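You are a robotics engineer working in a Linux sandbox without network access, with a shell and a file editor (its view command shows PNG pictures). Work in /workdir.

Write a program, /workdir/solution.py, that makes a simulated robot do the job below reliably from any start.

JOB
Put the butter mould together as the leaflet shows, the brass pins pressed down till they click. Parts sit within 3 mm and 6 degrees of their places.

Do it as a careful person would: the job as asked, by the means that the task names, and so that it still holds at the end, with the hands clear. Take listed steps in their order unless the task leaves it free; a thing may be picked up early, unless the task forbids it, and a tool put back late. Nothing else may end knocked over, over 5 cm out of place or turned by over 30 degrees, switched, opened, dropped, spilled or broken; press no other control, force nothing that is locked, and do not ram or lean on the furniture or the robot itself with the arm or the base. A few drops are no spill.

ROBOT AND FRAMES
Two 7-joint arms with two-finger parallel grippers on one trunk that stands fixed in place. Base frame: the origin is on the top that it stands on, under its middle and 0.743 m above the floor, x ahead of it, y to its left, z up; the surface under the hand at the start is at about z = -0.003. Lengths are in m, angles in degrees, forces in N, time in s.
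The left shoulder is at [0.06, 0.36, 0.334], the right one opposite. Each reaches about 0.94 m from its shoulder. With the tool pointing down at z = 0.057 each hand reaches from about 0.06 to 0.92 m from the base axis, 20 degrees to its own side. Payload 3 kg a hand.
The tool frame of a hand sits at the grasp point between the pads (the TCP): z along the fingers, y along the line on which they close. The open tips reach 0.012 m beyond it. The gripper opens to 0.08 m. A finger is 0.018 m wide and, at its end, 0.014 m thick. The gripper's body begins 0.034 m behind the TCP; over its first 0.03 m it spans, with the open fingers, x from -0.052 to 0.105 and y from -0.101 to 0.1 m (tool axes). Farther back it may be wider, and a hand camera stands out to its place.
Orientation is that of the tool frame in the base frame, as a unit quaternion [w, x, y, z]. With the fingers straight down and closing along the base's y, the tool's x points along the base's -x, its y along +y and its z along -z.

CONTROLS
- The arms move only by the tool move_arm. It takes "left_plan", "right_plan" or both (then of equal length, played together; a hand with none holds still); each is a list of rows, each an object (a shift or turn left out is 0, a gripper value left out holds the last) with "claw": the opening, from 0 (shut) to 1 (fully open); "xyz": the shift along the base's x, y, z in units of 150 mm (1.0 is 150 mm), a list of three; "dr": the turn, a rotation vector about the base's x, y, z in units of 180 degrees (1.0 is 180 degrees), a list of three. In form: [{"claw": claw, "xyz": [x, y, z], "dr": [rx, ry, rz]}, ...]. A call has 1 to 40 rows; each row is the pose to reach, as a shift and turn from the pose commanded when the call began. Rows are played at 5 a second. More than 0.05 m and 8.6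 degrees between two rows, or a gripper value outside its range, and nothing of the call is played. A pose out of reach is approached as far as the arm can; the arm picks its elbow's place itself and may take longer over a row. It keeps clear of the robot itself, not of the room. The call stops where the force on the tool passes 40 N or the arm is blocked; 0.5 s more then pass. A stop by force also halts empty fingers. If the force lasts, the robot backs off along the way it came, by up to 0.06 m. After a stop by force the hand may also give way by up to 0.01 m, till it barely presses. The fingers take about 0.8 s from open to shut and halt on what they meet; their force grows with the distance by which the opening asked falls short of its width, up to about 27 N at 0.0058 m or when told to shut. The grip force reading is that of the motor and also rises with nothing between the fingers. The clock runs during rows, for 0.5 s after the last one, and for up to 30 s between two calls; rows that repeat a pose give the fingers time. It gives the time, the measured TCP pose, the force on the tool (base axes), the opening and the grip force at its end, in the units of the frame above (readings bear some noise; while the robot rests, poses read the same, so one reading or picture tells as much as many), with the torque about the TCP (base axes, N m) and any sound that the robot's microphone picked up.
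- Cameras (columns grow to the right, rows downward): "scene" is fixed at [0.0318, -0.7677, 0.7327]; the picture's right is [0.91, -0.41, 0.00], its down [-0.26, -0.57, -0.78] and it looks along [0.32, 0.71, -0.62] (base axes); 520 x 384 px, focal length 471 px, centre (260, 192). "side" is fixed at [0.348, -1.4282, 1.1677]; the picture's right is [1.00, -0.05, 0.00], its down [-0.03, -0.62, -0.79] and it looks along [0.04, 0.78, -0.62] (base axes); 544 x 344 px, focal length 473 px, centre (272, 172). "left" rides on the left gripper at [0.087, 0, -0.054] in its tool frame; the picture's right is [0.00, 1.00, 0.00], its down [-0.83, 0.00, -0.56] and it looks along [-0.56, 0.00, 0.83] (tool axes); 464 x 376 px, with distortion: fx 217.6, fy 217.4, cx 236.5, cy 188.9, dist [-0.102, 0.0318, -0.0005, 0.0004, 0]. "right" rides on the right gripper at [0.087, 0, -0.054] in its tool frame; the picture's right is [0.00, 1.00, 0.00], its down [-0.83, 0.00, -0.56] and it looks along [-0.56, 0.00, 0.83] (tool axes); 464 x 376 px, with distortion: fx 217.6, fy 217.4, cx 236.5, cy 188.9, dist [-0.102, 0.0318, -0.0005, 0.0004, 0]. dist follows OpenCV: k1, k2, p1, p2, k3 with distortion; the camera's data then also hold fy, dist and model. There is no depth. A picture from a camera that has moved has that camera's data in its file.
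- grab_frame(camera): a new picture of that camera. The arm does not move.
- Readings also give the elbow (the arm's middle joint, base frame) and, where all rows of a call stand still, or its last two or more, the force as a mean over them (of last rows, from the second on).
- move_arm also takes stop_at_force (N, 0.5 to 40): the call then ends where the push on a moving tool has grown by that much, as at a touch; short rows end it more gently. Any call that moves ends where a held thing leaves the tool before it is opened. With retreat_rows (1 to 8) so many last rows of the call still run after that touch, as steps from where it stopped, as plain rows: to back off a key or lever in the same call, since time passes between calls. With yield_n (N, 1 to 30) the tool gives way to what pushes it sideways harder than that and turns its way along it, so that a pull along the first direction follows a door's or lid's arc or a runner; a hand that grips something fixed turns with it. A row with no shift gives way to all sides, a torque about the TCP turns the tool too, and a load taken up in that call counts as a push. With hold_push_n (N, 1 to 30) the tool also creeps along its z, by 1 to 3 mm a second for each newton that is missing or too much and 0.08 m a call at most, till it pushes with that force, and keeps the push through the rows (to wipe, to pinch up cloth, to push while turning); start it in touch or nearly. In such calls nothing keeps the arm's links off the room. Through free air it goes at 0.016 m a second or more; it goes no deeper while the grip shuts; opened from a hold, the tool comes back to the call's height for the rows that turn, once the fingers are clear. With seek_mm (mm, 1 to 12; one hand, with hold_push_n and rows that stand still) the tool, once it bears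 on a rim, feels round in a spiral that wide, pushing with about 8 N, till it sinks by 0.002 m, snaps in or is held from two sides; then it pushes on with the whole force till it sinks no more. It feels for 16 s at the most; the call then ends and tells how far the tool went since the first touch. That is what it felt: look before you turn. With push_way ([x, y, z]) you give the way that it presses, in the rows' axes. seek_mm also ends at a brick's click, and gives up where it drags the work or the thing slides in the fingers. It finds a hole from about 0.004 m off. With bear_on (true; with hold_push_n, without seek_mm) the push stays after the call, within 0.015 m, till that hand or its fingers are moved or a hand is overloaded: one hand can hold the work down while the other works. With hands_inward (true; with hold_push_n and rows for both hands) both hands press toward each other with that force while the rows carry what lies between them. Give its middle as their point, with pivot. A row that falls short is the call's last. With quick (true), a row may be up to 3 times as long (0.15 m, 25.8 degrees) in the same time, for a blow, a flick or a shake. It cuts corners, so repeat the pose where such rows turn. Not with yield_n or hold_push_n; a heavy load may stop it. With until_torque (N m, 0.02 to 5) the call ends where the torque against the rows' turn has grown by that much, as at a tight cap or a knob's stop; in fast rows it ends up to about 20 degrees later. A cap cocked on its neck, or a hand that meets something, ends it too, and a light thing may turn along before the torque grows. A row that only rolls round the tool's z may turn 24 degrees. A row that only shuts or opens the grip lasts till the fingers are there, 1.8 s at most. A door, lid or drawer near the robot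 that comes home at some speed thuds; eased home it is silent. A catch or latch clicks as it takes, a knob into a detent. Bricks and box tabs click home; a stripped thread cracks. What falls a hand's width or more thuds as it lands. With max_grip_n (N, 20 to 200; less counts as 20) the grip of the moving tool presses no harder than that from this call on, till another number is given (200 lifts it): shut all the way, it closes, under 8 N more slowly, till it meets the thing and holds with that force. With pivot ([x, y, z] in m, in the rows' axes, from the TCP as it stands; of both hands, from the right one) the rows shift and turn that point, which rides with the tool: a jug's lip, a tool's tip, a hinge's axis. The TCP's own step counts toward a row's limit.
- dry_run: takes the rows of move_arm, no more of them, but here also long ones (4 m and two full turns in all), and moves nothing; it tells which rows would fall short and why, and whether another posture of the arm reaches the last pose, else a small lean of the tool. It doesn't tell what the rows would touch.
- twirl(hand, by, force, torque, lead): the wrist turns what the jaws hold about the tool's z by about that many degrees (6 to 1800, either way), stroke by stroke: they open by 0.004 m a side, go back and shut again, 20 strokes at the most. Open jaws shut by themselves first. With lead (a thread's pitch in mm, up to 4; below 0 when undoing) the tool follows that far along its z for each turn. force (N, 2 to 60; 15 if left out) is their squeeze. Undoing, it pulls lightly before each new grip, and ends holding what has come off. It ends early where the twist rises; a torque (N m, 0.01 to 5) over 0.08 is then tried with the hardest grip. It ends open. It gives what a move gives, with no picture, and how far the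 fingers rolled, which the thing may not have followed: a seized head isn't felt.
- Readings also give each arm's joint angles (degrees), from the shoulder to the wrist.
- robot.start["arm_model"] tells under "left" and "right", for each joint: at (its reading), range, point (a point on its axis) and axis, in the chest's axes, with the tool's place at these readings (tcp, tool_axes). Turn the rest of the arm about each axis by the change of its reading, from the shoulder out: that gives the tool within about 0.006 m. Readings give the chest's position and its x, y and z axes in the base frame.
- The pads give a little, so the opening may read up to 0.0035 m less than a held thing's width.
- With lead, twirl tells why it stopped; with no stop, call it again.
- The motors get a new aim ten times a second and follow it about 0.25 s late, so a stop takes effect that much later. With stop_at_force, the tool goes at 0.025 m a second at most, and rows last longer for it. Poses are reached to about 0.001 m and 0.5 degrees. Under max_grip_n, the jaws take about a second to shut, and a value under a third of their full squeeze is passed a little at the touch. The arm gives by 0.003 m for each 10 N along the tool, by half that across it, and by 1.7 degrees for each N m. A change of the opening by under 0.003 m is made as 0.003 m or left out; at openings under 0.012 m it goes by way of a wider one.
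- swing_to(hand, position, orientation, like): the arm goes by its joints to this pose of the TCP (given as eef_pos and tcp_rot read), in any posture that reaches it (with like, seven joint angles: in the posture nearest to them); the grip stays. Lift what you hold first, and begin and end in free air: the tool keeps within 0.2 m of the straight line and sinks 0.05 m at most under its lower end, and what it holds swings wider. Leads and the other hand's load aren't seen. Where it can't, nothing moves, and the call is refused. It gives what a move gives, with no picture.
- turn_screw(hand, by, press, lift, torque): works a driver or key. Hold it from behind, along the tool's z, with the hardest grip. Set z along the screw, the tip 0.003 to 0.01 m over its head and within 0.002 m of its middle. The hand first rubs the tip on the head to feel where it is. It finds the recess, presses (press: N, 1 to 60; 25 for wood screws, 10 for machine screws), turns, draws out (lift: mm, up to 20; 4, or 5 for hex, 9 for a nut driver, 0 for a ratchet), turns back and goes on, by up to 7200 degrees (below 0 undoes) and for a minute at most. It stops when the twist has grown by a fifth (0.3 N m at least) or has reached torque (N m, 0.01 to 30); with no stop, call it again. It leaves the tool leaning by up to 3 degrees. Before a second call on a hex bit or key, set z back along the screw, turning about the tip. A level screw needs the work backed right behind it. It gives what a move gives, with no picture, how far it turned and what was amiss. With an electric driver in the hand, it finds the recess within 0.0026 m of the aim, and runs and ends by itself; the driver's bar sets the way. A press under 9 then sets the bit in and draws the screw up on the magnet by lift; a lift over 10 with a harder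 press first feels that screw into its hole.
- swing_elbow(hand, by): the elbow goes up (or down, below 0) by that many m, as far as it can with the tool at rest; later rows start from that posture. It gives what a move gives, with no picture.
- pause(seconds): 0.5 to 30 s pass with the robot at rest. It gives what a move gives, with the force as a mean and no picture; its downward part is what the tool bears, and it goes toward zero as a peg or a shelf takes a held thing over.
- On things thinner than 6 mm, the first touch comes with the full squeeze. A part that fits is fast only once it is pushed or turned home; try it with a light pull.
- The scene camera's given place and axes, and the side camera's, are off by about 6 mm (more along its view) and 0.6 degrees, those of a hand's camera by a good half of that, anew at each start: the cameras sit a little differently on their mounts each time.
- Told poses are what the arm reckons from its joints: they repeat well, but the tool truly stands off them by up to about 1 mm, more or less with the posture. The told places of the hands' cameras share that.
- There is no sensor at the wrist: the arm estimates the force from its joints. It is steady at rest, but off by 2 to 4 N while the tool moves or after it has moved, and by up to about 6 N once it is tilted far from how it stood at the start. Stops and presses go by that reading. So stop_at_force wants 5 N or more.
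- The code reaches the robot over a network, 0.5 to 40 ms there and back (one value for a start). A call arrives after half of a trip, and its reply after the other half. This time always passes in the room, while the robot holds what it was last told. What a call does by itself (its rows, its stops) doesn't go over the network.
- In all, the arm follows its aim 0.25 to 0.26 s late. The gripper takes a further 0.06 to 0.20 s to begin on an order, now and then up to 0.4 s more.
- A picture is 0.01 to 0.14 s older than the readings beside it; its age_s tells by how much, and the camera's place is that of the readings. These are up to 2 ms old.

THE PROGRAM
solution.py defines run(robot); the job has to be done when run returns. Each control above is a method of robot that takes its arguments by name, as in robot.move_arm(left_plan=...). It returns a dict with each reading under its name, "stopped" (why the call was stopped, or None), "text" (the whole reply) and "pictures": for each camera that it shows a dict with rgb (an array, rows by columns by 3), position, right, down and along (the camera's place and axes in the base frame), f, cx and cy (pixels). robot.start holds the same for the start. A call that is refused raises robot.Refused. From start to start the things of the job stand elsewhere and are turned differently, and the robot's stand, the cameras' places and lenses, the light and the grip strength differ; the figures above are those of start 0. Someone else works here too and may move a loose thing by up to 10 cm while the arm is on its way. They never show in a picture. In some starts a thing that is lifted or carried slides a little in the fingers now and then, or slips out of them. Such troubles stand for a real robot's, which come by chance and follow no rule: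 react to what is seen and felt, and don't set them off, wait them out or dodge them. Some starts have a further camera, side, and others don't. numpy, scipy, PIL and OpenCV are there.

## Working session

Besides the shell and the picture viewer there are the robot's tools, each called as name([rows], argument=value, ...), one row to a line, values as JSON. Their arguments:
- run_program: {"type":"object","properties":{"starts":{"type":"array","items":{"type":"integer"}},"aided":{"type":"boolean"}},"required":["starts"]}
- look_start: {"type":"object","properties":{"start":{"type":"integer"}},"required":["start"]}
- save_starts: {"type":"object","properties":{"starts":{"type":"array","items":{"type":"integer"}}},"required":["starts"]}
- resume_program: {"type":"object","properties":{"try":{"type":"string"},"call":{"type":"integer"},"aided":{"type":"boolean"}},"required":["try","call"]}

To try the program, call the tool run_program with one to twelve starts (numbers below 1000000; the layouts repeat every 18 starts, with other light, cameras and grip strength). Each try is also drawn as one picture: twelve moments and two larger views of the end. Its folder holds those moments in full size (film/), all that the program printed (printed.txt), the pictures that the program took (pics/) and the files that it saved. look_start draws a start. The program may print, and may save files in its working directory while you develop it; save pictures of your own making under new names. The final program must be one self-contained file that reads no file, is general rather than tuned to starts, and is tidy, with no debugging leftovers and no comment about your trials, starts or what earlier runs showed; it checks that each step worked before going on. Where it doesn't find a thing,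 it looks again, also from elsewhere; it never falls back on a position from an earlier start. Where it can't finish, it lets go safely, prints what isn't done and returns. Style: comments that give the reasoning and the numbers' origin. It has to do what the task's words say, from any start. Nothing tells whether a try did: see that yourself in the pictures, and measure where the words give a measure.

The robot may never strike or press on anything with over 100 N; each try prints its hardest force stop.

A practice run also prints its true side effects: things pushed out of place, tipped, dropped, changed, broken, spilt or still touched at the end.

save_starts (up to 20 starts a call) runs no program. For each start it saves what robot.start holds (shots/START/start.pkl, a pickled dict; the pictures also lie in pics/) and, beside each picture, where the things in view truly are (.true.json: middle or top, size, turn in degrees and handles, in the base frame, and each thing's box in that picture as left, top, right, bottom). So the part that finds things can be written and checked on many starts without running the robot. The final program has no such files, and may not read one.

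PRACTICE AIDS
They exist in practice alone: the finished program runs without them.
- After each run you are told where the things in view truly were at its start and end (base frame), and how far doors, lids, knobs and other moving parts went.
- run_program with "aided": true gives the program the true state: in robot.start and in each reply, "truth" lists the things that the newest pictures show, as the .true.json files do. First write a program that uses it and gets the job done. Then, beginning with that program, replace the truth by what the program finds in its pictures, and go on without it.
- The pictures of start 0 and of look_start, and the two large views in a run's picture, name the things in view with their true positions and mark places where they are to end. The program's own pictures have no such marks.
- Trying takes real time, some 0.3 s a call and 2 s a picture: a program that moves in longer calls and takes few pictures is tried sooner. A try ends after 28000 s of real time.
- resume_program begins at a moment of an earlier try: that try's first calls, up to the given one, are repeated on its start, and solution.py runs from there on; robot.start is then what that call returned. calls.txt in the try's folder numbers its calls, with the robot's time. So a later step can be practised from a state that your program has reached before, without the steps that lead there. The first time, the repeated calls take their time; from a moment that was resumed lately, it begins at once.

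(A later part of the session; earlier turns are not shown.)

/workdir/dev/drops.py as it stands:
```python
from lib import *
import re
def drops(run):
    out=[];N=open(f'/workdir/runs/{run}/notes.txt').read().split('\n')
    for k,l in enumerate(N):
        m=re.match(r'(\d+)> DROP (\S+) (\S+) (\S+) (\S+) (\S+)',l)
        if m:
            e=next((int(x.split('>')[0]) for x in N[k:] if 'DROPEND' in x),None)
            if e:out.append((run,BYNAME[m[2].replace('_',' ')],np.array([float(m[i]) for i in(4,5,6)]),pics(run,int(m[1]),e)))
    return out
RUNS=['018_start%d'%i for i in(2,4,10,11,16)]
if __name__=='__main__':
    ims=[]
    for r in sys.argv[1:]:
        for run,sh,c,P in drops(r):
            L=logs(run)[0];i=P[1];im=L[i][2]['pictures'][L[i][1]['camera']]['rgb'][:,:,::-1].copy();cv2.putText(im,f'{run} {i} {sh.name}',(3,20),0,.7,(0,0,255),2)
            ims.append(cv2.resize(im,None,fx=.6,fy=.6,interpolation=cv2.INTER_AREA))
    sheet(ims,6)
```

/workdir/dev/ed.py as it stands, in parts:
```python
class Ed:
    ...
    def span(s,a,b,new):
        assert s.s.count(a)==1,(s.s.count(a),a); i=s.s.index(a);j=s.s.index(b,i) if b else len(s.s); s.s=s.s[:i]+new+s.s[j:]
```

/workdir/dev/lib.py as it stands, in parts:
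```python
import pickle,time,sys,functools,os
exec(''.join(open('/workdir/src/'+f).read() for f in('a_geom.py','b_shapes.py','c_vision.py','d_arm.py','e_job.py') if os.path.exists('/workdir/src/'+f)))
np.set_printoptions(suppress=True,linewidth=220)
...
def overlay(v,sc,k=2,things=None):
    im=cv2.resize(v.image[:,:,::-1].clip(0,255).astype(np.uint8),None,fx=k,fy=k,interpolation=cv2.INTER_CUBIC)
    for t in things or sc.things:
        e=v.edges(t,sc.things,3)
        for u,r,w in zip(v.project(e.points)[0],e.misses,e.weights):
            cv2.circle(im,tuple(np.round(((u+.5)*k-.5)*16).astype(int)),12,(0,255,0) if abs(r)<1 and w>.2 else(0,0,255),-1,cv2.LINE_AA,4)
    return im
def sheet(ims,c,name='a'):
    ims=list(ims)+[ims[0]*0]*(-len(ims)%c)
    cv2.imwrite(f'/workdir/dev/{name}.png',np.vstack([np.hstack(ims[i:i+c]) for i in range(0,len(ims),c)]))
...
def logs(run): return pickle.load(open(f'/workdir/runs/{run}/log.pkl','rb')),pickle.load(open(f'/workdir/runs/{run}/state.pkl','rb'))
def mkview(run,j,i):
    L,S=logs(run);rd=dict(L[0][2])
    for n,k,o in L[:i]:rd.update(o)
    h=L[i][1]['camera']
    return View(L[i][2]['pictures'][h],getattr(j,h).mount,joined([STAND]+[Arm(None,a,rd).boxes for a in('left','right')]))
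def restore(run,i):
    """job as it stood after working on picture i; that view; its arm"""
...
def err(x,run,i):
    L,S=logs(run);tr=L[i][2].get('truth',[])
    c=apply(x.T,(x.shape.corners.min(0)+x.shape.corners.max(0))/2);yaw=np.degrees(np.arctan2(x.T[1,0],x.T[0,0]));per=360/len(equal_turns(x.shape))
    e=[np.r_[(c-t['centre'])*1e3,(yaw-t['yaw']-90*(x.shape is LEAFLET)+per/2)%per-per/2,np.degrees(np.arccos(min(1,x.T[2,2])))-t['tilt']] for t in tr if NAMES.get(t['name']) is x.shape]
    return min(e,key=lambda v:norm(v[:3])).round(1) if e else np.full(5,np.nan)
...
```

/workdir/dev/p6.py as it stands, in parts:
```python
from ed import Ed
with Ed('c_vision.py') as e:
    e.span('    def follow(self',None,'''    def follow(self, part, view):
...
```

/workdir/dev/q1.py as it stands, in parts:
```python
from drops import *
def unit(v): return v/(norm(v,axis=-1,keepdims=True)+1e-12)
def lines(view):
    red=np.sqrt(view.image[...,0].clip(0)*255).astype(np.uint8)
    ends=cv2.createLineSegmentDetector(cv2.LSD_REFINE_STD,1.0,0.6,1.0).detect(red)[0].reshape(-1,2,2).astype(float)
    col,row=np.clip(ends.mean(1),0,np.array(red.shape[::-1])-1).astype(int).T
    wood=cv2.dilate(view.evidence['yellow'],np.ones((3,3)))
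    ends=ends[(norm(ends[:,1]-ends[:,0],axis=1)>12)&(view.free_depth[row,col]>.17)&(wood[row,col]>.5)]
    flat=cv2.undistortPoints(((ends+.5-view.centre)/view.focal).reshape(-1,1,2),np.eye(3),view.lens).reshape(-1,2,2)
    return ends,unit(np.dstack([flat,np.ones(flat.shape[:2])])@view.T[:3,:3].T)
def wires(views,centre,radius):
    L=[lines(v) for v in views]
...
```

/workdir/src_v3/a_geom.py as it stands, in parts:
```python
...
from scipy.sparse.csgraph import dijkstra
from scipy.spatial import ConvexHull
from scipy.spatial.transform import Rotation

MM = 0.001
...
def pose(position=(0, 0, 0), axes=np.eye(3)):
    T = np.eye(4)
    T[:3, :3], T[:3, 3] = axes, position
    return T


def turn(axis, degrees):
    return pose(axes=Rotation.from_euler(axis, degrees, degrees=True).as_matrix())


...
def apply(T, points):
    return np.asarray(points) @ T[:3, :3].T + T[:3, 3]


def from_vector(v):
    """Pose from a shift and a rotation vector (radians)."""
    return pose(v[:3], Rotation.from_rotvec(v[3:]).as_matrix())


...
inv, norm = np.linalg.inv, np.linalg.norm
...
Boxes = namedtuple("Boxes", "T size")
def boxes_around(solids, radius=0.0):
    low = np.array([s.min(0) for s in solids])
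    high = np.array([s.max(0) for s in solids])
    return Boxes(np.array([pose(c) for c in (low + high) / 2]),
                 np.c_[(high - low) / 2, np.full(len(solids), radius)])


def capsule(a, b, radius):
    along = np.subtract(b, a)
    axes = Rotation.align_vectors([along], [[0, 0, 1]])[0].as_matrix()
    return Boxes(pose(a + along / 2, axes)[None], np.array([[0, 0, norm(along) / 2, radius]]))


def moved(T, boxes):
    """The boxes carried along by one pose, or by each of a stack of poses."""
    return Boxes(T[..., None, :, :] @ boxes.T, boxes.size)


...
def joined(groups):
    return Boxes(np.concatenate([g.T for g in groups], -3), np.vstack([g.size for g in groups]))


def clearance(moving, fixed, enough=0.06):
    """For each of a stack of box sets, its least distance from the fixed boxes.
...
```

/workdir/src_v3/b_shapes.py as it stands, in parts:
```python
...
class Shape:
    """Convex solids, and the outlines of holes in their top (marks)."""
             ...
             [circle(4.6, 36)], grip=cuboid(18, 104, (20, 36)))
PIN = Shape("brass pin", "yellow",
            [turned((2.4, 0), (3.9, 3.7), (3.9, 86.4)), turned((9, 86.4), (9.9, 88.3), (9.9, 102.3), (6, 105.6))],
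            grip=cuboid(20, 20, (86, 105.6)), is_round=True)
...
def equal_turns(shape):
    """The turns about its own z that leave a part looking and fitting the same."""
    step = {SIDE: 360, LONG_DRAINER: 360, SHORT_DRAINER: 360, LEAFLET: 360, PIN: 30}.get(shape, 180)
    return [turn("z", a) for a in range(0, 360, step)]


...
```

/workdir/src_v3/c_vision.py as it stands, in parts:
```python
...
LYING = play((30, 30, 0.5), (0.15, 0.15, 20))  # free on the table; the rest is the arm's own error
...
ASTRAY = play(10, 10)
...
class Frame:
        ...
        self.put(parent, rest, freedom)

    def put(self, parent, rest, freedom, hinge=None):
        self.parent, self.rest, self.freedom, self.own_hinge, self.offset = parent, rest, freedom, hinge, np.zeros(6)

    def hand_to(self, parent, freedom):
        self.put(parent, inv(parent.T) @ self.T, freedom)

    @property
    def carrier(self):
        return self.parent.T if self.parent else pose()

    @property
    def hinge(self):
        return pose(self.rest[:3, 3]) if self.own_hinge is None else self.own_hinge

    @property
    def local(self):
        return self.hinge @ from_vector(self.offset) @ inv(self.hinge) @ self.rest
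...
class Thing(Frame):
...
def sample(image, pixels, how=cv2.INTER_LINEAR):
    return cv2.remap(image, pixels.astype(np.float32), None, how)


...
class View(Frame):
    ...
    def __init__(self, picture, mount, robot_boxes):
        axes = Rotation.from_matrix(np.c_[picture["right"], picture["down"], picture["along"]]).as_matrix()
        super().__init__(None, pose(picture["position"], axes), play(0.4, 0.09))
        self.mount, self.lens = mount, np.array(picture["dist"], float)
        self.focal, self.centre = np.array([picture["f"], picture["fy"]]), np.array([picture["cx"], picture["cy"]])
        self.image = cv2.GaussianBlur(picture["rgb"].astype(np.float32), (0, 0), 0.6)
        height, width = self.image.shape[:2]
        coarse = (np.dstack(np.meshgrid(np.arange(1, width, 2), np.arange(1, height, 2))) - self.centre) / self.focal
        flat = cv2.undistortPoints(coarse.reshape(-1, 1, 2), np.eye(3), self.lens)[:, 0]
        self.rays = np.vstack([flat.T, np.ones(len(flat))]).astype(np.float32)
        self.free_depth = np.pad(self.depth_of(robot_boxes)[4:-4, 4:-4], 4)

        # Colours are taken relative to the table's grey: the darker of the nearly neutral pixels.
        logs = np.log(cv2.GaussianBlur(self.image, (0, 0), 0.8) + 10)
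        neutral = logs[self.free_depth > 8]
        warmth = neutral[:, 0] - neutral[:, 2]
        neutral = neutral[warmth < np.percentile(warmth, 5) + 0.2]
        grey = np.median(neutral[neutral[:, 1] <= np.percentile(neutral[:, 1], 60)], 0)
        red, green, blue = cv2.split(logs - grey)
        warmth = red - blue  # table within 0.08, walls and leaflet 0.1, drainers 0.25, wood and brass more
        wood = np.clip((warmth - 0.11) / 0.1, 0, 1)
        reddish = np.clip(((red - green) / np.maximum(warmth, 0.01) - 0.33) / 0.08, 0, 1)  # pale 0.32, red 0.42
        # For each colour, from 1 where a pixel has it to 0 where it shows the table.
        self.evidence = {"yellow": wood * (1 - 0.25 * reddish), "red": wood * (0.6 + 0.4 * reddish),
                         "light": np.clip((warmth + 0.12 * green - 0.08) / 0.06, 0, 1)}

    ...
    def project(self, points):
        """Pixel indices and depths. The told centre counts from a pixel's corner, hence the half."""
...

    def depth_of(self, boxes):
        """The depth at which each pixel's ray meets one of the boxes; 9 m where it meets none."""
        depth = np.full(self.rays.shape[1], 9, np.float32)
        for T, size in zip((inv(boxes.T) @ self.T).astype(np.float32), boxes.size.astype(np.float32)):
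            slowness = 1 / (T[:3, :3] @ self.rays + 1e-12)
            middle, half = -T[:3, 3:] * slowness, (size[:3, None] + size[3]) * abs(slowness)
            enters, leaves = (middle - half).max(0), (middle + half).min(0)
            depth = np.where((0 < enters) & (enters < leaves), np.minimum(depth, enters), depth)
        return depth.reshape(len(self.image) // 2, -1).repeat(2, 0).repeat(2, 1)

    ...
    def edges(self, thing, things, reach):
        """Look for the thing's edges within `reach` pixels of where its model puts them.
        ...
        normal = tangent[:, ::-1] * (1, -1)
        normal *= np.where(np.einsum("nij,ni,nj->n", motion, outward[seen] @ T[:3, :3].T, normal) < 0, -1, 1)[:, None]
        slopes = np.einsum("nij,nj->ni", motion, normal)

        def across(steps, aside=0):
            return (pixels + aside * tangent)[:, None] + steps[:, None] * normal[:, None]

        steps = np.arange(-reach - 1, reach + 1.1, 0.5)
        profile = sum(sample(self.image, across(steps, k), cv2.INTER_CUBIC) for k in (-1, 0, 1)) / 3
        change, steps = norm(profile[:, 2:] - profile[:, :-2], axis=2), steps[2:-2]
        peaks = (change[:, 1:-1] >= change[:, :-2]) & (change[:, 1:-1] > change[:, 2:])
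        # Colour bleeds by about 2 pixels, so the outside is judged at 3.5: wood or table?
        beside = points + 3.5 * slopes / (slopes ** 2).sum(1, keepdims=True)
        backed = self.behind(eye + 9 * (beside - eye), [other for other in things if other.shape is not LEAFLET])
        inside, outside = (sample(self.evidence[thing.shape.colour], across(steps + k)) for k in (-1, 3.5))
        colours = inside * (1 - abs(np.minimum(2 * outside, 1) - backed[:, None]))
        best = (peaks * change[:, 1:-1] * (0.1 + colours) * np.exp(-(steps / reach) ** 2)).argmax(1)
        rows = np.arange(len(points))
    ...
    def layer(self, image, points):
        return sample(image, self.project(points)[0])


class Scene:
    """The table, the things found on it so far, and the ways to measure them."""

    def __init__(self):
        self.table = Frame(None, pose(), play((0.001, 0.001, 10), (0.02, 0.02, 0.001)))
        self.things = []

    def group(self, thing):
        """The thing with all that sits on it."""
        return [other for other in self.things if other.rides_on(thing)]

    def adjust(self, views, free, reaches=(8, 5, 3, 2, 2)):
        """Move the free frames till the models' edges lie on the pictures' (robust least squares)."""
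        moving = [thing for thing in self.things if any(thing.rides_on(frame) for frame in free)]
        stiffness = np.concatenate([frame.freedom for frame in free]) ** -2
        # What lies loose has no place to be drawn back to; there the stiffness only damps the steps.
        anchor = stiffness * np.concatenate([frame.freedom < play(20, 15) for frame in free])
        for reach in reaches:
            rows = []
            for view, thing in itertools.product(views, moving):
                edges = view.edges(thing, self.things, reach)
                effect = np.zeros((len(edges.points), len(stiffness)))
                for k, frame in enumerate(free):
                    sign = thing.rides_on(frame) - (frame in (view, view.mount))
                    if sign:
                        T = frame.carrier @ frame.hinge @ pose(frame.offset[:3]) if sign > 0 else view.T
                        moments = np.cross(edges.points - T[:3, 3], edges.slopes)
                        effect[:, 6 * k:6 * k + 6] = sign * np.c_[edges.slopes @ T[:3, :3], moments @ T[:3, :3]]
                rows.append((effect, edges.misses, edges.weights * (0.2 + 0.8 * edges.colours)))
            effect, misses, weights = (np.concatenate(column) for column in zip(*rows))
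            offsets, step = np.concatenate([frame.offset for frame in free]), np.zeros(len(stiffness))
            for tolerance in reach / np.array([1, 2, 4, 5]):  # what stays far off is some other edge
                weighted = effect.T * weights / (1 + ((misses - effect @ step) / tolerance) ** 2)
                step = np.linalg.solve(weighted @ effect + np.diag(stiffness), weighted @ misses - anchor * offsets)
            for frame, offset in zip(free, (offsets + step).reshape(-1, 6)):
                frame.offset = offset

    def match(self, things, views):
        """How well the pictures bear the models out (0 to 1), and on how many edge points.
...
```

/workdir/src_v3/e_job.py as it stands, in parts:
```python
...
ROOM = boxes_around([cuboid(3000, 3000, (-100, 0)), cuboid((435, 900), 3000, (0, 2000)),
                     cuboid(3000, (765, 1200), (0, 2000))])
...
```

View /workdir/dev/a.png

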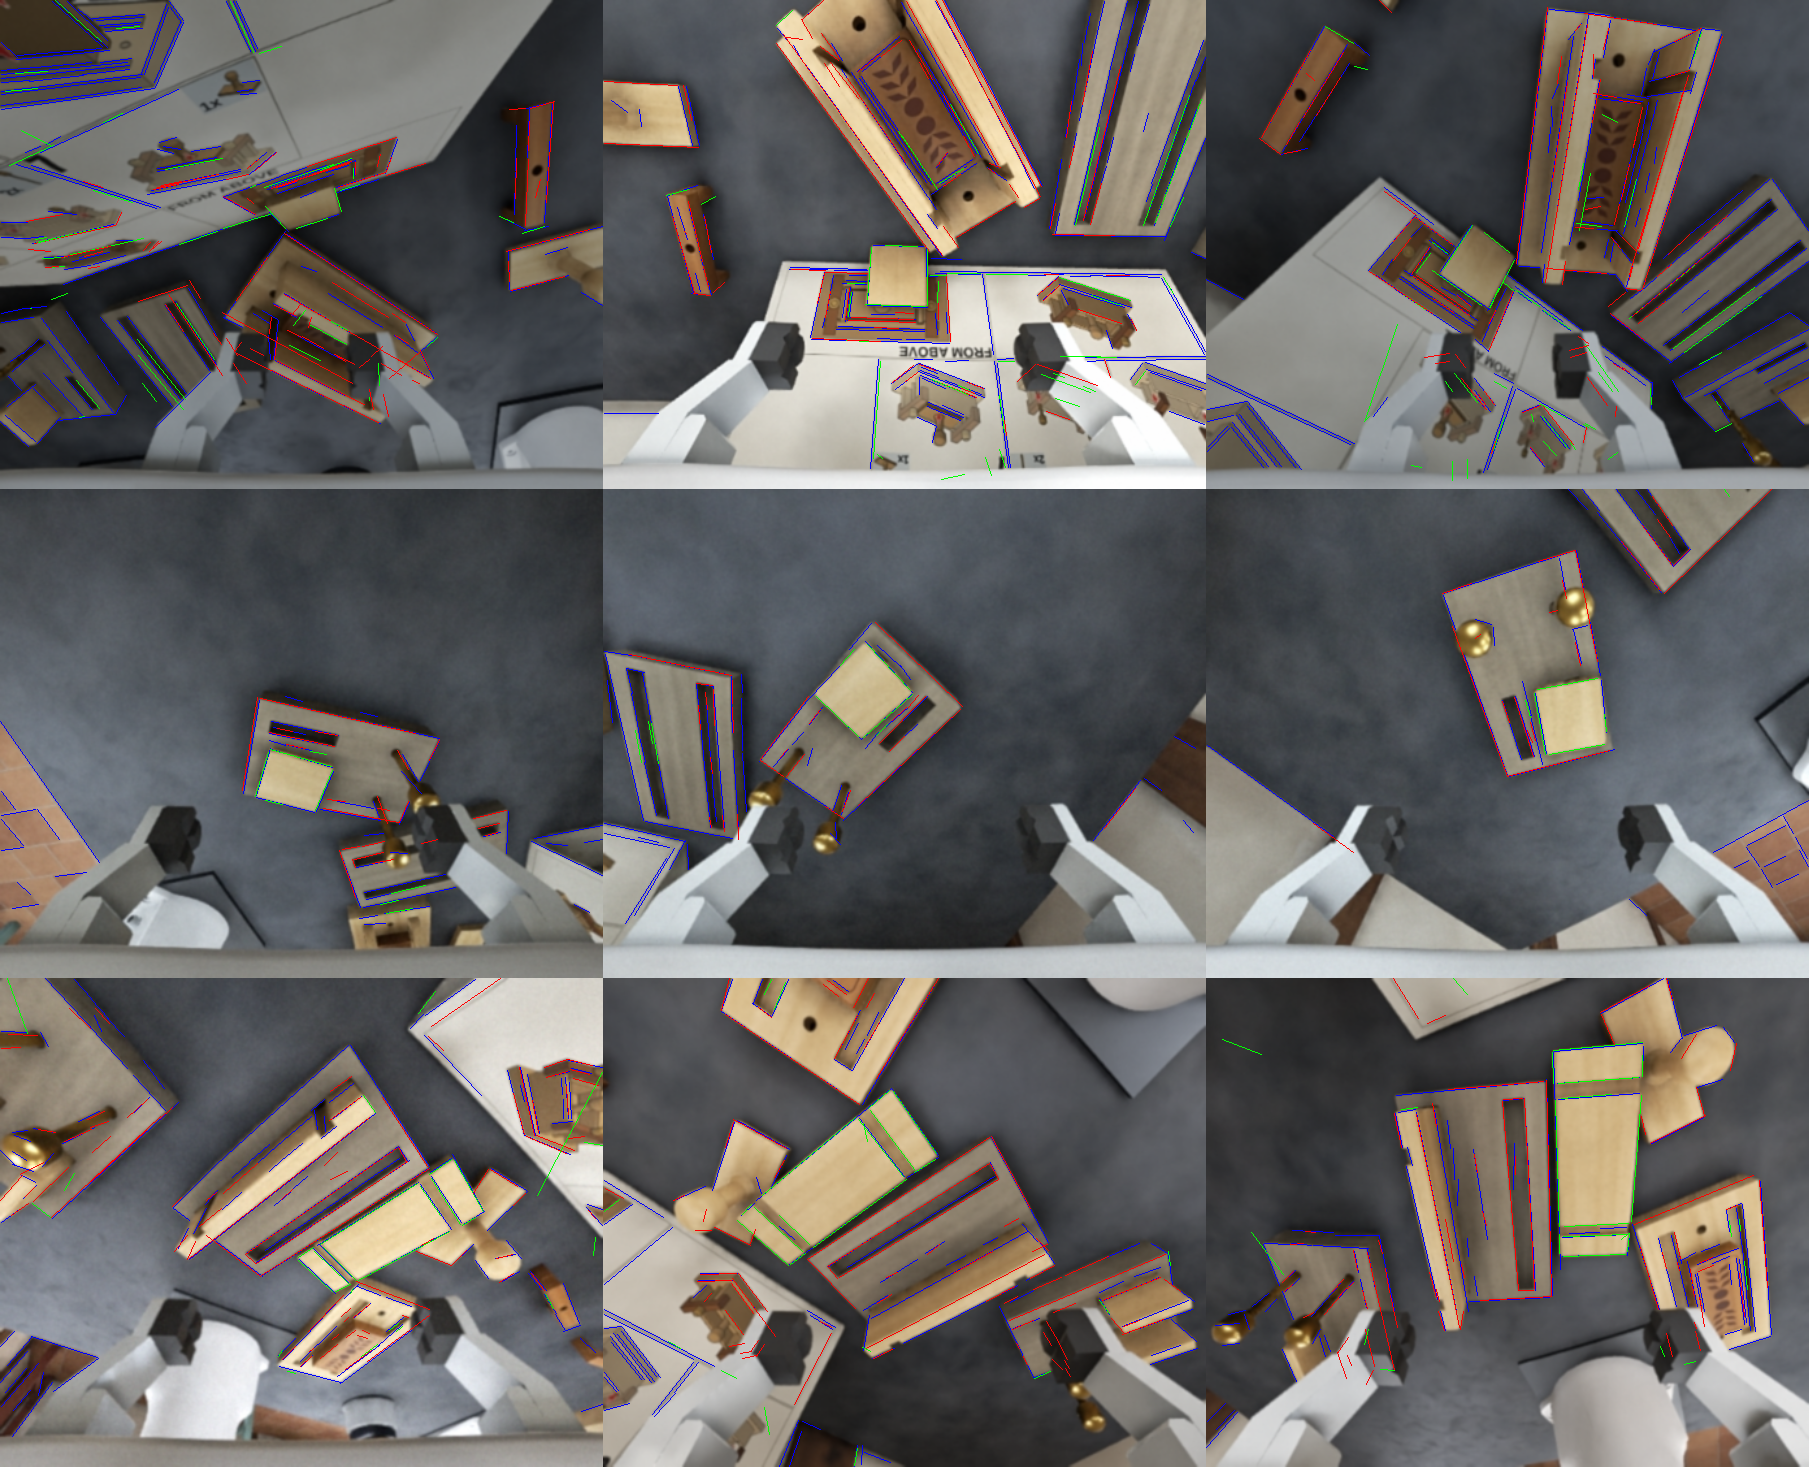

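```bash
cd /workdir/dev && python - <<'EOF'
from ed import Ed
with Ed('a_geom.py') as e:
    e.r("from scipy.spatial import ConvexHull\n","from scipy.spatial import ConvexHull, KDTree\n")
    e.r('''def from_vector(v):''','''def unit(v):
    return v / (norm(v, axis=-1, keepdims=True) + 1e-12)


def pointing(a, b):
    """A pose at a, with its z towards b."""
    return pose(a, Rotation.align_vectors([np.subtract(b, a)], [(0, 0, 1)])[0].as_matrix())


def from_vector(v):''')
    e.span("    along = np.subtract(b, a)\n    axes","\n\ndef moved",'''    half = norm(np.subtract(b, a)) / 2
    return Boxes((pointing(a, b) @ pose((0, 0, half)))[None], np.array([[0, 0, half, radius]]))
''')
with Ed('c_vision.py') as e:
    e.span("        coarse = (np.dstack","        self.free_depth =",'''        coarse = np.dstack(np.meshgrid(np.arange(0.5, width, 2), np.arange(0.5, height, 2)))
        self.rays = self.rays_of(coarse).T.astype(np.float32)
''')
    e.r('''    def depth_of(self, boxes):''','''    def rays_of(self, pixels):
        """The points at unit depth that these pixels show, in the camera's axes."""
        bent = ((pixels + 0.5 - self.centre) / self.focal).reshape(-1, 1, 2)
        return np.c_[cv2.undistortPoints(bent, np.eye(3), self.lens)[:, 0], np.ones(len(bent))]

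    def depth_of(self, boxes):''')
    e.r('''        return sample(image, self.project(points)[0])

''','''        return sample(image, self.project(points)[0])

    def lines(self):
        """The straight edges of wood or brass that are over 12 pixels long, as the rays to their ends."""
        red = np.sqrt(self.image[..., 0] * 255).astype(np.uint8)  # the root lifts edges out of shadows
        found = cv2.createLineSegmentDetector(scale=1, quant=1).detect(red)[0]
        ends = found.reshape(-1, 2, 2)
        wood = cv2.dilate(self.evidence["yellow"] * (self.free_depth > 8), np.ones((3, 3)))
        wanted = (norm(ends[:, 1] - ends[:, 0], axis=1) > 12) & (sample(wood, ends.mean(1)[None])[0] > 0.5)
        return unit(self.rays_of(ends) @ self.T[:3, :3].T).reshape(-1, 2, 3)[wanted]


def wires(views, centre, radius):
    """The straight edges in space, as pairs of ends, that at least three of the pictures agree on."""
    lines = [view.lines() for view in views]
    rays, eyes = np.concatenate(lines), np.repeat([view.T[:3, 3] for view in views], list(map(len, lines)), 0)
    normals = unit(np.cross(rays[:, 0], rays[:, 1]))  # each line spans a plane with its camera
    onward = np.cross(normals, rays[:, 0])
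    spans = (onward * rays[:, 1]).sum(1, keepdims=True)

    def support(ends):
        """For each line, the share of an edge's length that it covers, fading out at 2 pixels (0.009 rad)."""
        sight = unit(ends - eyes[:, None])
        off, at = ((sight * axis[:, None]).sum(-1) for axis in (normals, onward))
        share = np.ptp(at.clip(0, spans), axis=-1) / (np.ptp(at, axis=-1) + 1e-9)
        return share * (share > 0.3) * np.clip(1.5 - abs(off).max(-1) / 0.006, 0, 1)

    guesses = []
    for line, (eye, pair) in enumerate(zip(eyes, rays)):  # cut it with the planes of all other lines
        ends = eye + pair * (((eyes - eye) * normals).sum(1, keepdims=True) / (normals @ pair.T + 1e-12))[..., None]
        ends = ends[(abs(normals @ normals[line]) < 0.97) & (norm(ends - centre, axis=2).max(1) < radius)
                    & (support(ends) > 0)]
        if len(ends):
            guesses.append(max(zip(support(ends[:, None]), ends, itertools.repeat(line)), key=lambda g: g[0].sum()))
    unused, found = np.ones(len(rays), bool), []
    for votes, ends, line in sorted(guesses, key=lambda g: -g[0].sum() - 10 * norm(g[1][1] - g[1][0])):
        if unused[line] and votes @ unused > 2.2:  # a line shows one edge only, which rules out most ghosts
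            found.append(ends)
            unused &= votes == 0
    return found


def poses_on(shape, edges, count):
    """Distinct poses at which a shape has an edge on one of these edges, and lies best on the others."""
    def dotted(lines, step):
        return np.vstack([np.linspace(a, b, 2 + int(norm(b - a) / step)) for a, b in lines])

    spins = np.array([turn("z", a) for a in range(0, 360, 8)])
    own = [(norm(b - a), inv(pointing(a, b))) for pair in shape.ends for a, b in (pair, pair[::-1])]
    poses = [pointing(a, b) @ spins @ back for pair in edges for a, b in (pair, pair[::-1])
             for length, back in own if length > 0.03 and 0.4 < norm(b - a) / length < 1.1]
    if not poses:
        return
    poses, tree, points = np.concatenate(poses), KDTree(dotted(shape.ends, MM)), dotted(edges, 0.015)
    gaps = tree.query((points - poses[:, None, :3, 3]) @ poses[:, :3, :3], distance_upper_bound=5 * MM)[0]
    scores = np.maximum(5 * MM - gaps, 0).sum(1)
    probes = np.c_[shape.grip, np.ones(8)].T
    places = poses @ probes
    for _ in range(count):
        best = poses[scores.argmax()]
        yield best
        for E in equal_turns(shape):
            scores[abs(places - best @ E @ probes).max((1, 2)) < 8 * MM] = -1

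''')
EOF
cat > q2.py <<'EOF'
from drops import *
def search(sc,thing,V,c):
    others=[t for t in sc.things if t is not thing];t0=time.time()
    W=wires(V,c,.3);t1=time.time()
    known=joined([t.boxes for t in others]+[moved(sc.table.T,ROOM)])
    dots=np.array([pose(p) for e in W for p in np.linspace(*e,5)])
    gap=clearance(moved(dots,boxes_around([np.zeros((1,3))])),known).clip(0).reshape(-1,5).mean(1)
    W=[e for e,g in zip(W,gap) if g>2.5*MM][:14]
    P=list(poses_on(thing.shape,W,40));t2=time.time();R=[]
    for T in P:
        thing.put(sc.table,inv(sc.table.T)@T,ASTRAY);thing.own_hinge=pose(apply(thing.rest,thing.shape.middle))
        sc.adjust(V,[thing],(6,3,2));R.append((*sc.match([thing],V),thing.local,len(R)))
    R.sort(key=lambda r:-r[0]);t3=time.time()
    return R,len(W),np.round([t1-t0,t2-t1,t3-t2])
ims=[]
for r in sys.argv[2:]:
    extra=[]
    for run,sh,c,P in drops(r):
        j,_,_=restore(run,P[-1]);sc=j.scene;V=[mkview(run,j,i) for i in P]
        for t in extra:t.parent=sc.table
        sc.things+=extra
        sc.adjust(V,[t for t in sc.things if t.parent is sc.table],(4,2))
        th=Thing(sh,sc.table,pose(),LYING);sc.things.append(th)
        R,n,tm=search(sc,th,V,c)
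        if not R:print(run,P[0],sh.name,'none');continue
        th.put(sc.table,R[0][2],LYING);m=th.middle
        far=[x[0] for x in R if norm(apply(sc.table.T@x[2],sh.middle)-m)>.02]
        e=min((err(th,run,i) for i in P),key=lambda v:np.nan_to_num(norm(v[:3]),nan=999))
        print(run[4:],P[0],sh.name[-6:],n,tm,'m %.2f n%d rank%d'%(R[0][0],R[0][1],R[0][3]),'far %.2f'%max(far+[0]),e[[0,1,2,4]],flush=True)
        ims.append(cv2.resize(overlay(V[1],sc,2,[th]),None,fx=.35,fy=.35,interpolation=cv2.INTER_AREA))
        if R[0][0]>.35:extra.append(th)
sheet(ims,5,sys.argv[1])
EOF
export OMP_NUM_THREADS=1 OPENBLAS_NUM_THREADS=1; (python q2.py a 018_start{2,4,11} > s0.txt 2>&1 &  python q2.py b 018_start{10,16} > s1.txt 2>&1; wait); cat s0.txt s1.txt
```

```text
start2 163  piece 14 [14.  0.  4.] m 0.38 n247 rank33 far 0.20 [ -0.1   2.   -5.  -41.5]
start2 205  piece 14 [8. 0. 4.] m 0.72 n366 rank5 far 0.39 [ -0.4   1.6   0.5 -72.8]
start2 247 yoke 14 [19.  0.  4.] m 0.71 n634 rank1 far 0.39 [ 0.7  0.2  0.9 -0. ]
start2 287 yoke 14 [17.  0.  4.] m 0.86 n606 rank1 far 0.42 [-0.3 -0.1  0.5  0. ]
start2 326 ss pin 14 [15.  1.  3.] m 0.59 n391 rank0 far 0.42 [0.8 0.7 0.7 0. ]
start2 367 ss pin 14 [2. 0. 3.] m 0.39 n33 rank11 far 0.37 [-17.4  -9.5 -17.5  16.2]
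start2 409 resser 14 [19.  1.  5.] m 0.32 n590 rank1 far 0.28 [-105.6  131.4   36.1    4.3]
start4 156  piece 14 [5. 0. 4.] m 0.69 n379 rank34 far 0.32 [-0.2  0.6  1.3  3.3]
start4 196  piece 12 [1. 0. 4.] m 0.83 n446 rank18 far 0.58 [-1.  -2.   1.3 -3.3]
start4 239 yoke 14 [5. 0. 4.] m 0.80 n382 rank12 far 0.26 [-0.7  0.8 -0.6  0.6]
start4 277 ss pin 14 [4. 1. 4.] m 0.49 n170 rank28 far 0.46 [-50.9 209.6  61.2   2.7]
start4 317 ss pin 14 [6. 1. 3.] m 0.56 n138 rank16 far 0.33 [ 1.4  0.6  6.3 -4.7]
start11 199  piece 12 [1. 0. 3.] m 0.87 n201 rank31 far 0.17 [ 1.2  0.1  0.5 -0.6]
start11 236  piece 10 [1. 0. 3.] m 0.73 n380 rank37 far 0.00 [-0.2 -1.5  1.  -1.9]
start11 276 yoke 14 [5. 0. 3.] m 0.33 n197 rank13 far 0.16 [201.2  82.2 -10.4 -88. ]
start11 315 yoke 14 [5. 0. 4.] m 0.92 n803 rank1 far 0.70 [ 0.3  0.3 -0.8  0.3]
start11 354 ss pin 13 [1. 0. 3.] m 0.35 n74 rank3 far 0.30 [ -11.9 -239.     4.7   26.8]
start11 410 resser 14 [3. 1. 5.] m 0.79 n521 rank0 far 0.73 [ 0.3 -0.1 -0.8  0.4]
start10 97 d side 14 [8. 1. 5.] m 0.80 n1015 rank26 far 0.36 [-0.3 -0.1  2.4 11.5]
start10 141 d side 14 [6. 0. 5.] m 0.73 n1150 rank38 far 0.53 [-0.3 -0.9  0.6 -0.4]
start10 182  piece 14 [2. 0. 3.] m 0.88 n353 rank24 far 0.00 [-1.3 -0.4 -0.4 -1.1]
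start10 220  piece 14 [9. 0. 3.] m 0.84 n388 rank32 far 0.36 [  0.4   0.6   1.5 -51.7]
start10 258 yoke 14 [8. 0. 4.] m 0.85 n621 rank11 far 0.21 [ 1.2  0.3  0.7 -0.1]
start10 295 yoke 14 [12.  0.  4.] m 0.80 n764 rank1 far 0.30 [-0.3  1.   1.6  0. ]
start10 334 ss pin 14 [11.  0.  3.] m 0.47 n98 rank14 far 0.46 [ 38.8 100.8 -14.8  -4.9]
start10 372 ss pin 9 [2. 1. 3.] m 0.56 n353 rank3 far 0.41 [-0.7  1.6 -2.9 -2.7]
start10 413 resser 14 [8. 1. 5.] m 0.74 n631 rank2 far 0.61 [-0.3  2.2  1.7 -0.3]
start16 164  piece 14 [3. 0. 4.] m 0.86 n366 rank32 far 0.00 [-0.3  0.4  2.2  4.3]
start16 203  piece 14 [1. 0. 3.] m 0.84 n353 rank28 far 0.00 [-0.3  0.4  1.3 -0.5]
start16 241 yoke 14 [4. 0. 5.] m 0.69 n116 rank19 far 0.44 [  45.1   40.4  -57.6 -101.4]
018_start16 283 yoke none
start16 328 ss pin 14 [4. 1. 4.] m 0.44 n156 rank21 far 0.41 [ 37.1 145.1  26.    0.7]
start16 366 ss pin 9 [1. 1. 3.] m 0.61 n356 rank27 far 0.41 [0.4 0.1 1.4 1.1]
start16 406 resser 14 [6. 1. 5.] m 0.72 n636 rank13 far 0.46 [0.7 0.2 0.9 0.5]
```

```bash
cd /workdir/dev && cat > q3.py <<'EOF'
from drops import *
ims=[]
for r in RUNS:
    for run,sh,c,P in drops(r):
        if sh is not PIN:continue
        j,_,_=restore(run,P[-1])
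        tr=[t for i in P for t in logs(run)[0][i][2]['truth'] if 'pin' in t['name'] and t['tilt']>10]
        if not tr:continue
        for i in P[1::3]:
            v=mkview(run,j,i);u=v.project(np.array([min(tr,key=lambda t:norm(t['centre']-c))['centre']]))[0][0]
            cr=cv2.getRectSubPix(v.image[...,0],(110,110),tuple(u));im=np.dstack([cv2.getRectSubPix(v.image[...,k].copy(),(110,110),tuple(u)) for k in range(3)])
            l=np.log(im+10);g=cv2.applyColorMap((np.clip((l[...,1]-l[...,2])/1.0,0,1)*255).astype(np.uint8),cv2.COLORMAP_JET)
            ims.append(cv2.resize(np.hstack([im[...,::-1].astype(np.uint8),g]),None,fx=2,fy=2))
sheet(ims,4)
EOF
python q3.py
```

```text
(no output)
```

View /workdir/dev/a.png

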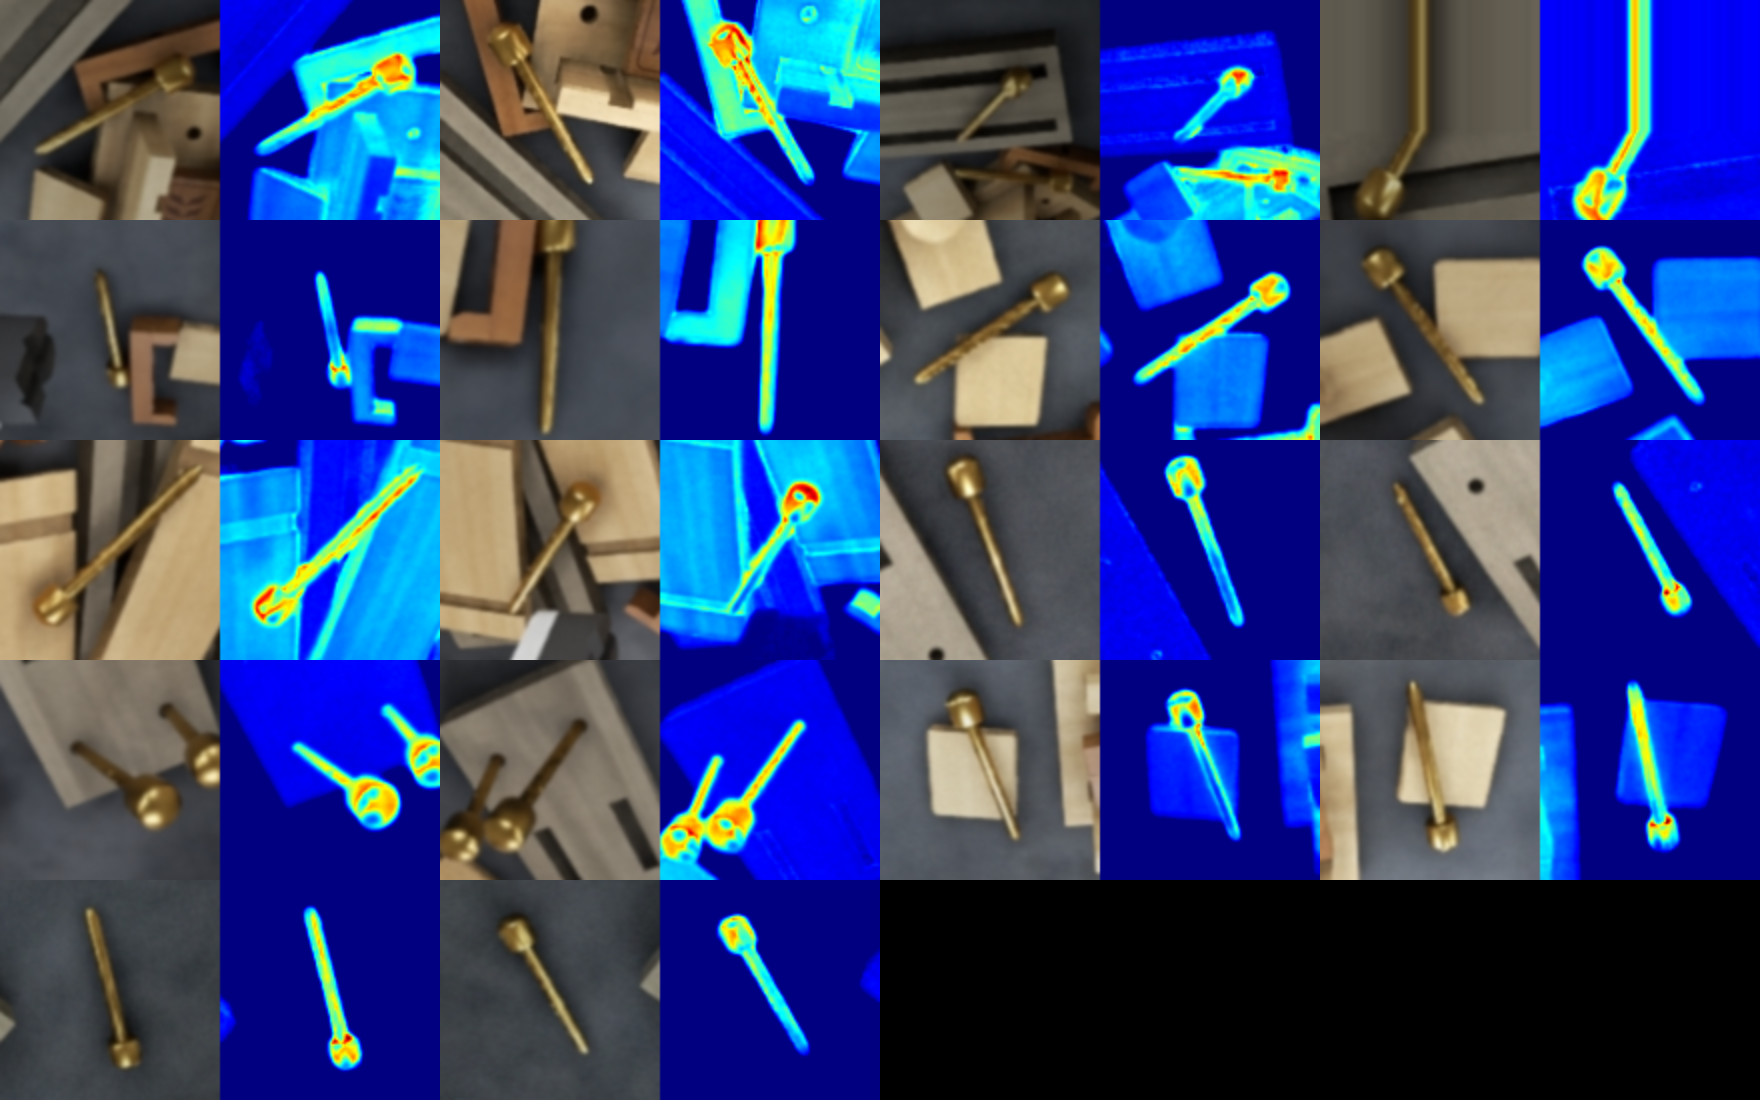

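```bash
cd /workdir/dev && python - <<'EOF'
from ed import Ed
with Ed('b_shapes.py') as e:
    e.r('Shape("brass pin", "yellow",','Shape("brass pin", "brass",')
with Ed('c_vision.py') as e:
    e.span('''        # For each colour, from 1''','''    @property
    def T(self):
        return self.rest @ from''','''        golden = np.clip((green - blue - 0.45) / 0.15, 0, 1)  # wood 0.3 to 0.5, brass 0.6 to 1
        # For each colour, from 1 where a pixel has it to 0 where it shows the table.
        self.evidence = {"yellow": wood * (1 - 0.25 * reddish), "red": wood * (0.6 + 0.4 * reddish),
                         "brass": wood * (0.5 + 0.5 * golden),
                         "light": np.clip((warmth + 0.12 * green - 0.08) / 0.06, 0, 1)}
        self.gold = (150 * (green - blue))[..., None].clip(0, 255)

    def contrast(self, shape):
        """The image in which to find a shape's edges. Brass mirrors light and dark, but keeps its hue."""
        return self.gold if shape.colour == "brass" else self.image

''')
    e.r('''        profile = sum(sample(self.image, across(steps, k), cv2.INTER_CUBIC) for k in (-1, 0, 1)) / 3
''','''        image = self.contrast(thing.shape)
        profile = np.atleast_3d(sum(sample(image, across(steps, k), cv2.INTER_CUBIC) for k in (-1, 0, 1)) / 3)
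''')
    e.span('''    def lines(self):''','''def wires(''','''    def lines(self, shape):
        """Straight edges of over 12 pixels that could be this shape's, as the rays to their ends."""
        image = np.sqrt(self.contrast(shape)[..., 0] * 255).astype(np.uint8)  # the root lifts edges out of shadows
        found = cv2.createLineSegmentDetector(scale=1, quant=1).detect(image)[0]
        ends = np.zeros((1, 2, 2)) if found is None else found.reshape(-1, 2, 2)
        along = np.diff(ends, axis=1)
        if shape is PIN:  # only the axis of its shaft, 3 pixels inward, is the same from all sides
            ends = ends + 3 * unit(along[..., ::-1] * (1, -1))
        coloured = cv2.dilate(self.evidence[shape.colour] * (self.free_depth > 8), np.ones((5, 5)))
        wanted = (norm(along, axis=2) > 12) & (sample(coloured, ends.mean(1, keepdims=True)) > 0.7)
        return unit(self.rays_of(ends) @ self.T[:3, :3].T).reshape(-1, 2, 3)[wanted[:, 0]]


''')
    e.r("def wires(views, centre, radius):","def wires(shape, views, centre, radius):")
    e.r("view.lines() for","view.lines(shape) for")
EOF
sed -i 's/wires(V,c,.3)/wires(thing.shape,V,c,.3)/' q2.py
export OMP_NUM_THREADS=1 OPENBLAS_NUM_THREADS=1; (python q2.py a 018_start{2,4,11} > s0.txt 2>&1 &  python q2.py b 018_start{10,16} > s1.txt 2>&1; wait); cat s0.txt s1.txt
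```

```text
start2 163  piece 14 [11.  0.  4.] m 0.38 n247 rank39 far 0.20 [ -0.1   2.   -5.  -41.5]
start2 205  piece 14 [7. 0. 5.] m 0.72 n366 rank5 far 0.00 [ -0.4   1.6   0.5 -72.8]
start2 247 yoke 14 [11.  0.  4.] m 0.71 n634 rank1 far 0.39 [ 0.7  0.2  0.9 -0. ]
start2 287 yoke 14 [11.  0.  4.] m 0.86 n606 rank1 far 0.42 [-0.3 -0.1  0.5  0. ]
start2 326 ss pin 5 [0. 0. 4.] m 0.31 n333 rank8 far 0.25 [ 20.4 -10.3  40.8  59.7]
start2 367 ss pin 4 [0. 0. 3.] m 0.42 n27 rank13 far 0.38 [-6.1 -1.3 -1.8 40.1]
start2 409 resser 14 [16.  1.  5.] m 0.32 n590 rank1 far 0.28 [-105.6  131.3   35.9    4.3]
start4 156  piece 14 [5. 0. 3.] m 0.69 n379 rank34 far 0.32 [-0.2  0.6  1.3  3.3]
start4 196  piece 12 [1. 0. 4.] m 0.83 n446 rank18 far 0.59 [-1.  -2.   1.3 -3.2]
start4 239 yoke 14 [3. 0. 3.] m 0.80 n382 rank12 far 0.26 [-0.7  0.8 -0.6  0.6]
start4 277 ss pin 10 [0. 0. 3.] m 0.47 n149 rank1 far 0.30 [-0.7  0.8  2.9 -3.5]
start4 317 ss pin 7 [0. 0. 3.] m 0.10 n170 rank6 far 0.08 [-5.6 19.2 22.5 56.2]
start11 199  piece 12 [1. 0. 3.] m 0.87 n201 rank31 far 0.17 [ 1.2  0.1  0.5 -0.6]
start11 236  piece 9 [1. 0. 3.] m 0.73 n380 rank37 far 0.00 [-0.2 -1.5  1.  -1.9]
start11 276 yoke 14 [4. 0. 3.] m 0.24 n248 rank34 far 0.13 [-28.9 235.6 -40.9  87.6]
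start11 315 yoke 14 [4. 0. 4.] m 0.92 n803 rank1 far 0.70 [ 0.3  0.3 -0.8  0.3]
start11 354 ss pin 1 [0. 0. 3.] m 0.33 n296 rank0 far 0.31 [ 0.2  1.   0.1 -1.3]
start11 410 resser 14 [4. 1. 5.] m 0.79 n521 rank0 far 0.73 [ 0.3 -0.1 -0.8  0.4]
start10 97 d side 14 [7. 1. 5.] m 0.80 n1015 rank26 far 0.36 [-0.3 -0.1  2.4 11.5]
start10 141 d side 14 [6. 0. 5.] m 0.73 n1150 rank38 far 0.53 [-0.3 -0.9  0.6 -0.4]
start10 182  piece 14 [2. 0. 3.] m 0.87 n353 rank24 far 0.00 [-1.3 -0.4 -0.4 -1.1]
start10 220  piece 14 [7. 0. 3.] m 0.84 n388 rank32 far 0.36 [  0.4   0.6   1.5 -51.7]
start10 258 yoke 14 [5. 0. 4.] m 0.85 n621 rank11 far 0.21 [ 1.2  0.3  0.7 -0.1]
start10 295 yoke 14 [8. 0. 4.] m 0.80 n764 rank1 far 0.30 [-0.3  1.   1.6  0. ]
start10 334 ss pin 7 [0. 0. 3.] m 0.35 n126 rank16 far 0.33 [  19.6 -244.3  -28.    -4.4]
start10 372 ss pin 5 [0. 0. 3.] m 0.44 n355 rank3 far 0.30 [-0.6  1.2 -0.8 -1.2]
start10 413 resser 14 [8. 1. 4.] m 0.74 n631 rank2 far 0.61 [-0.3  2.2  1.7 -0.3]
start16 164  piece 14 [2. 0. 3.] m 0.86 n366 rank32 far 0.00 [-0.3  0.4  2.2  4.3]
start16 203  piece 14 [1. 0. 3.] m 0.84 n353 rank28 far 0.00 [-0.3  0.4  1.3 -0.5]
start16 241 yoke 14 [2. 0. 4.] m 0.69 n116 rank14 far 0.50 [  45.1   40.4  -57.6 -101.4]
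start16 283 yoke 14 [3. 0. 3.] m 0.20 n58 rank13 far 0.14 [ -43.7   39.9 -175.5   -1.1]
start16 328 ss pin 9 [0. 0. 3.] m 0.08 n176 rank2 far 0.08 [-38.3 158.9  42.5  51.4]
start16 366 ss pin 1 [0. 0. 3.] m 0.51 n358 rank2 far 0.34 [-0.4 -0.3  1.6 -0.6]
start16 406 resser 14 [6. 1. 4.] m 0.72 n636 rank13 far 0.46 [0.7 0.2 0.9 0.5]
```

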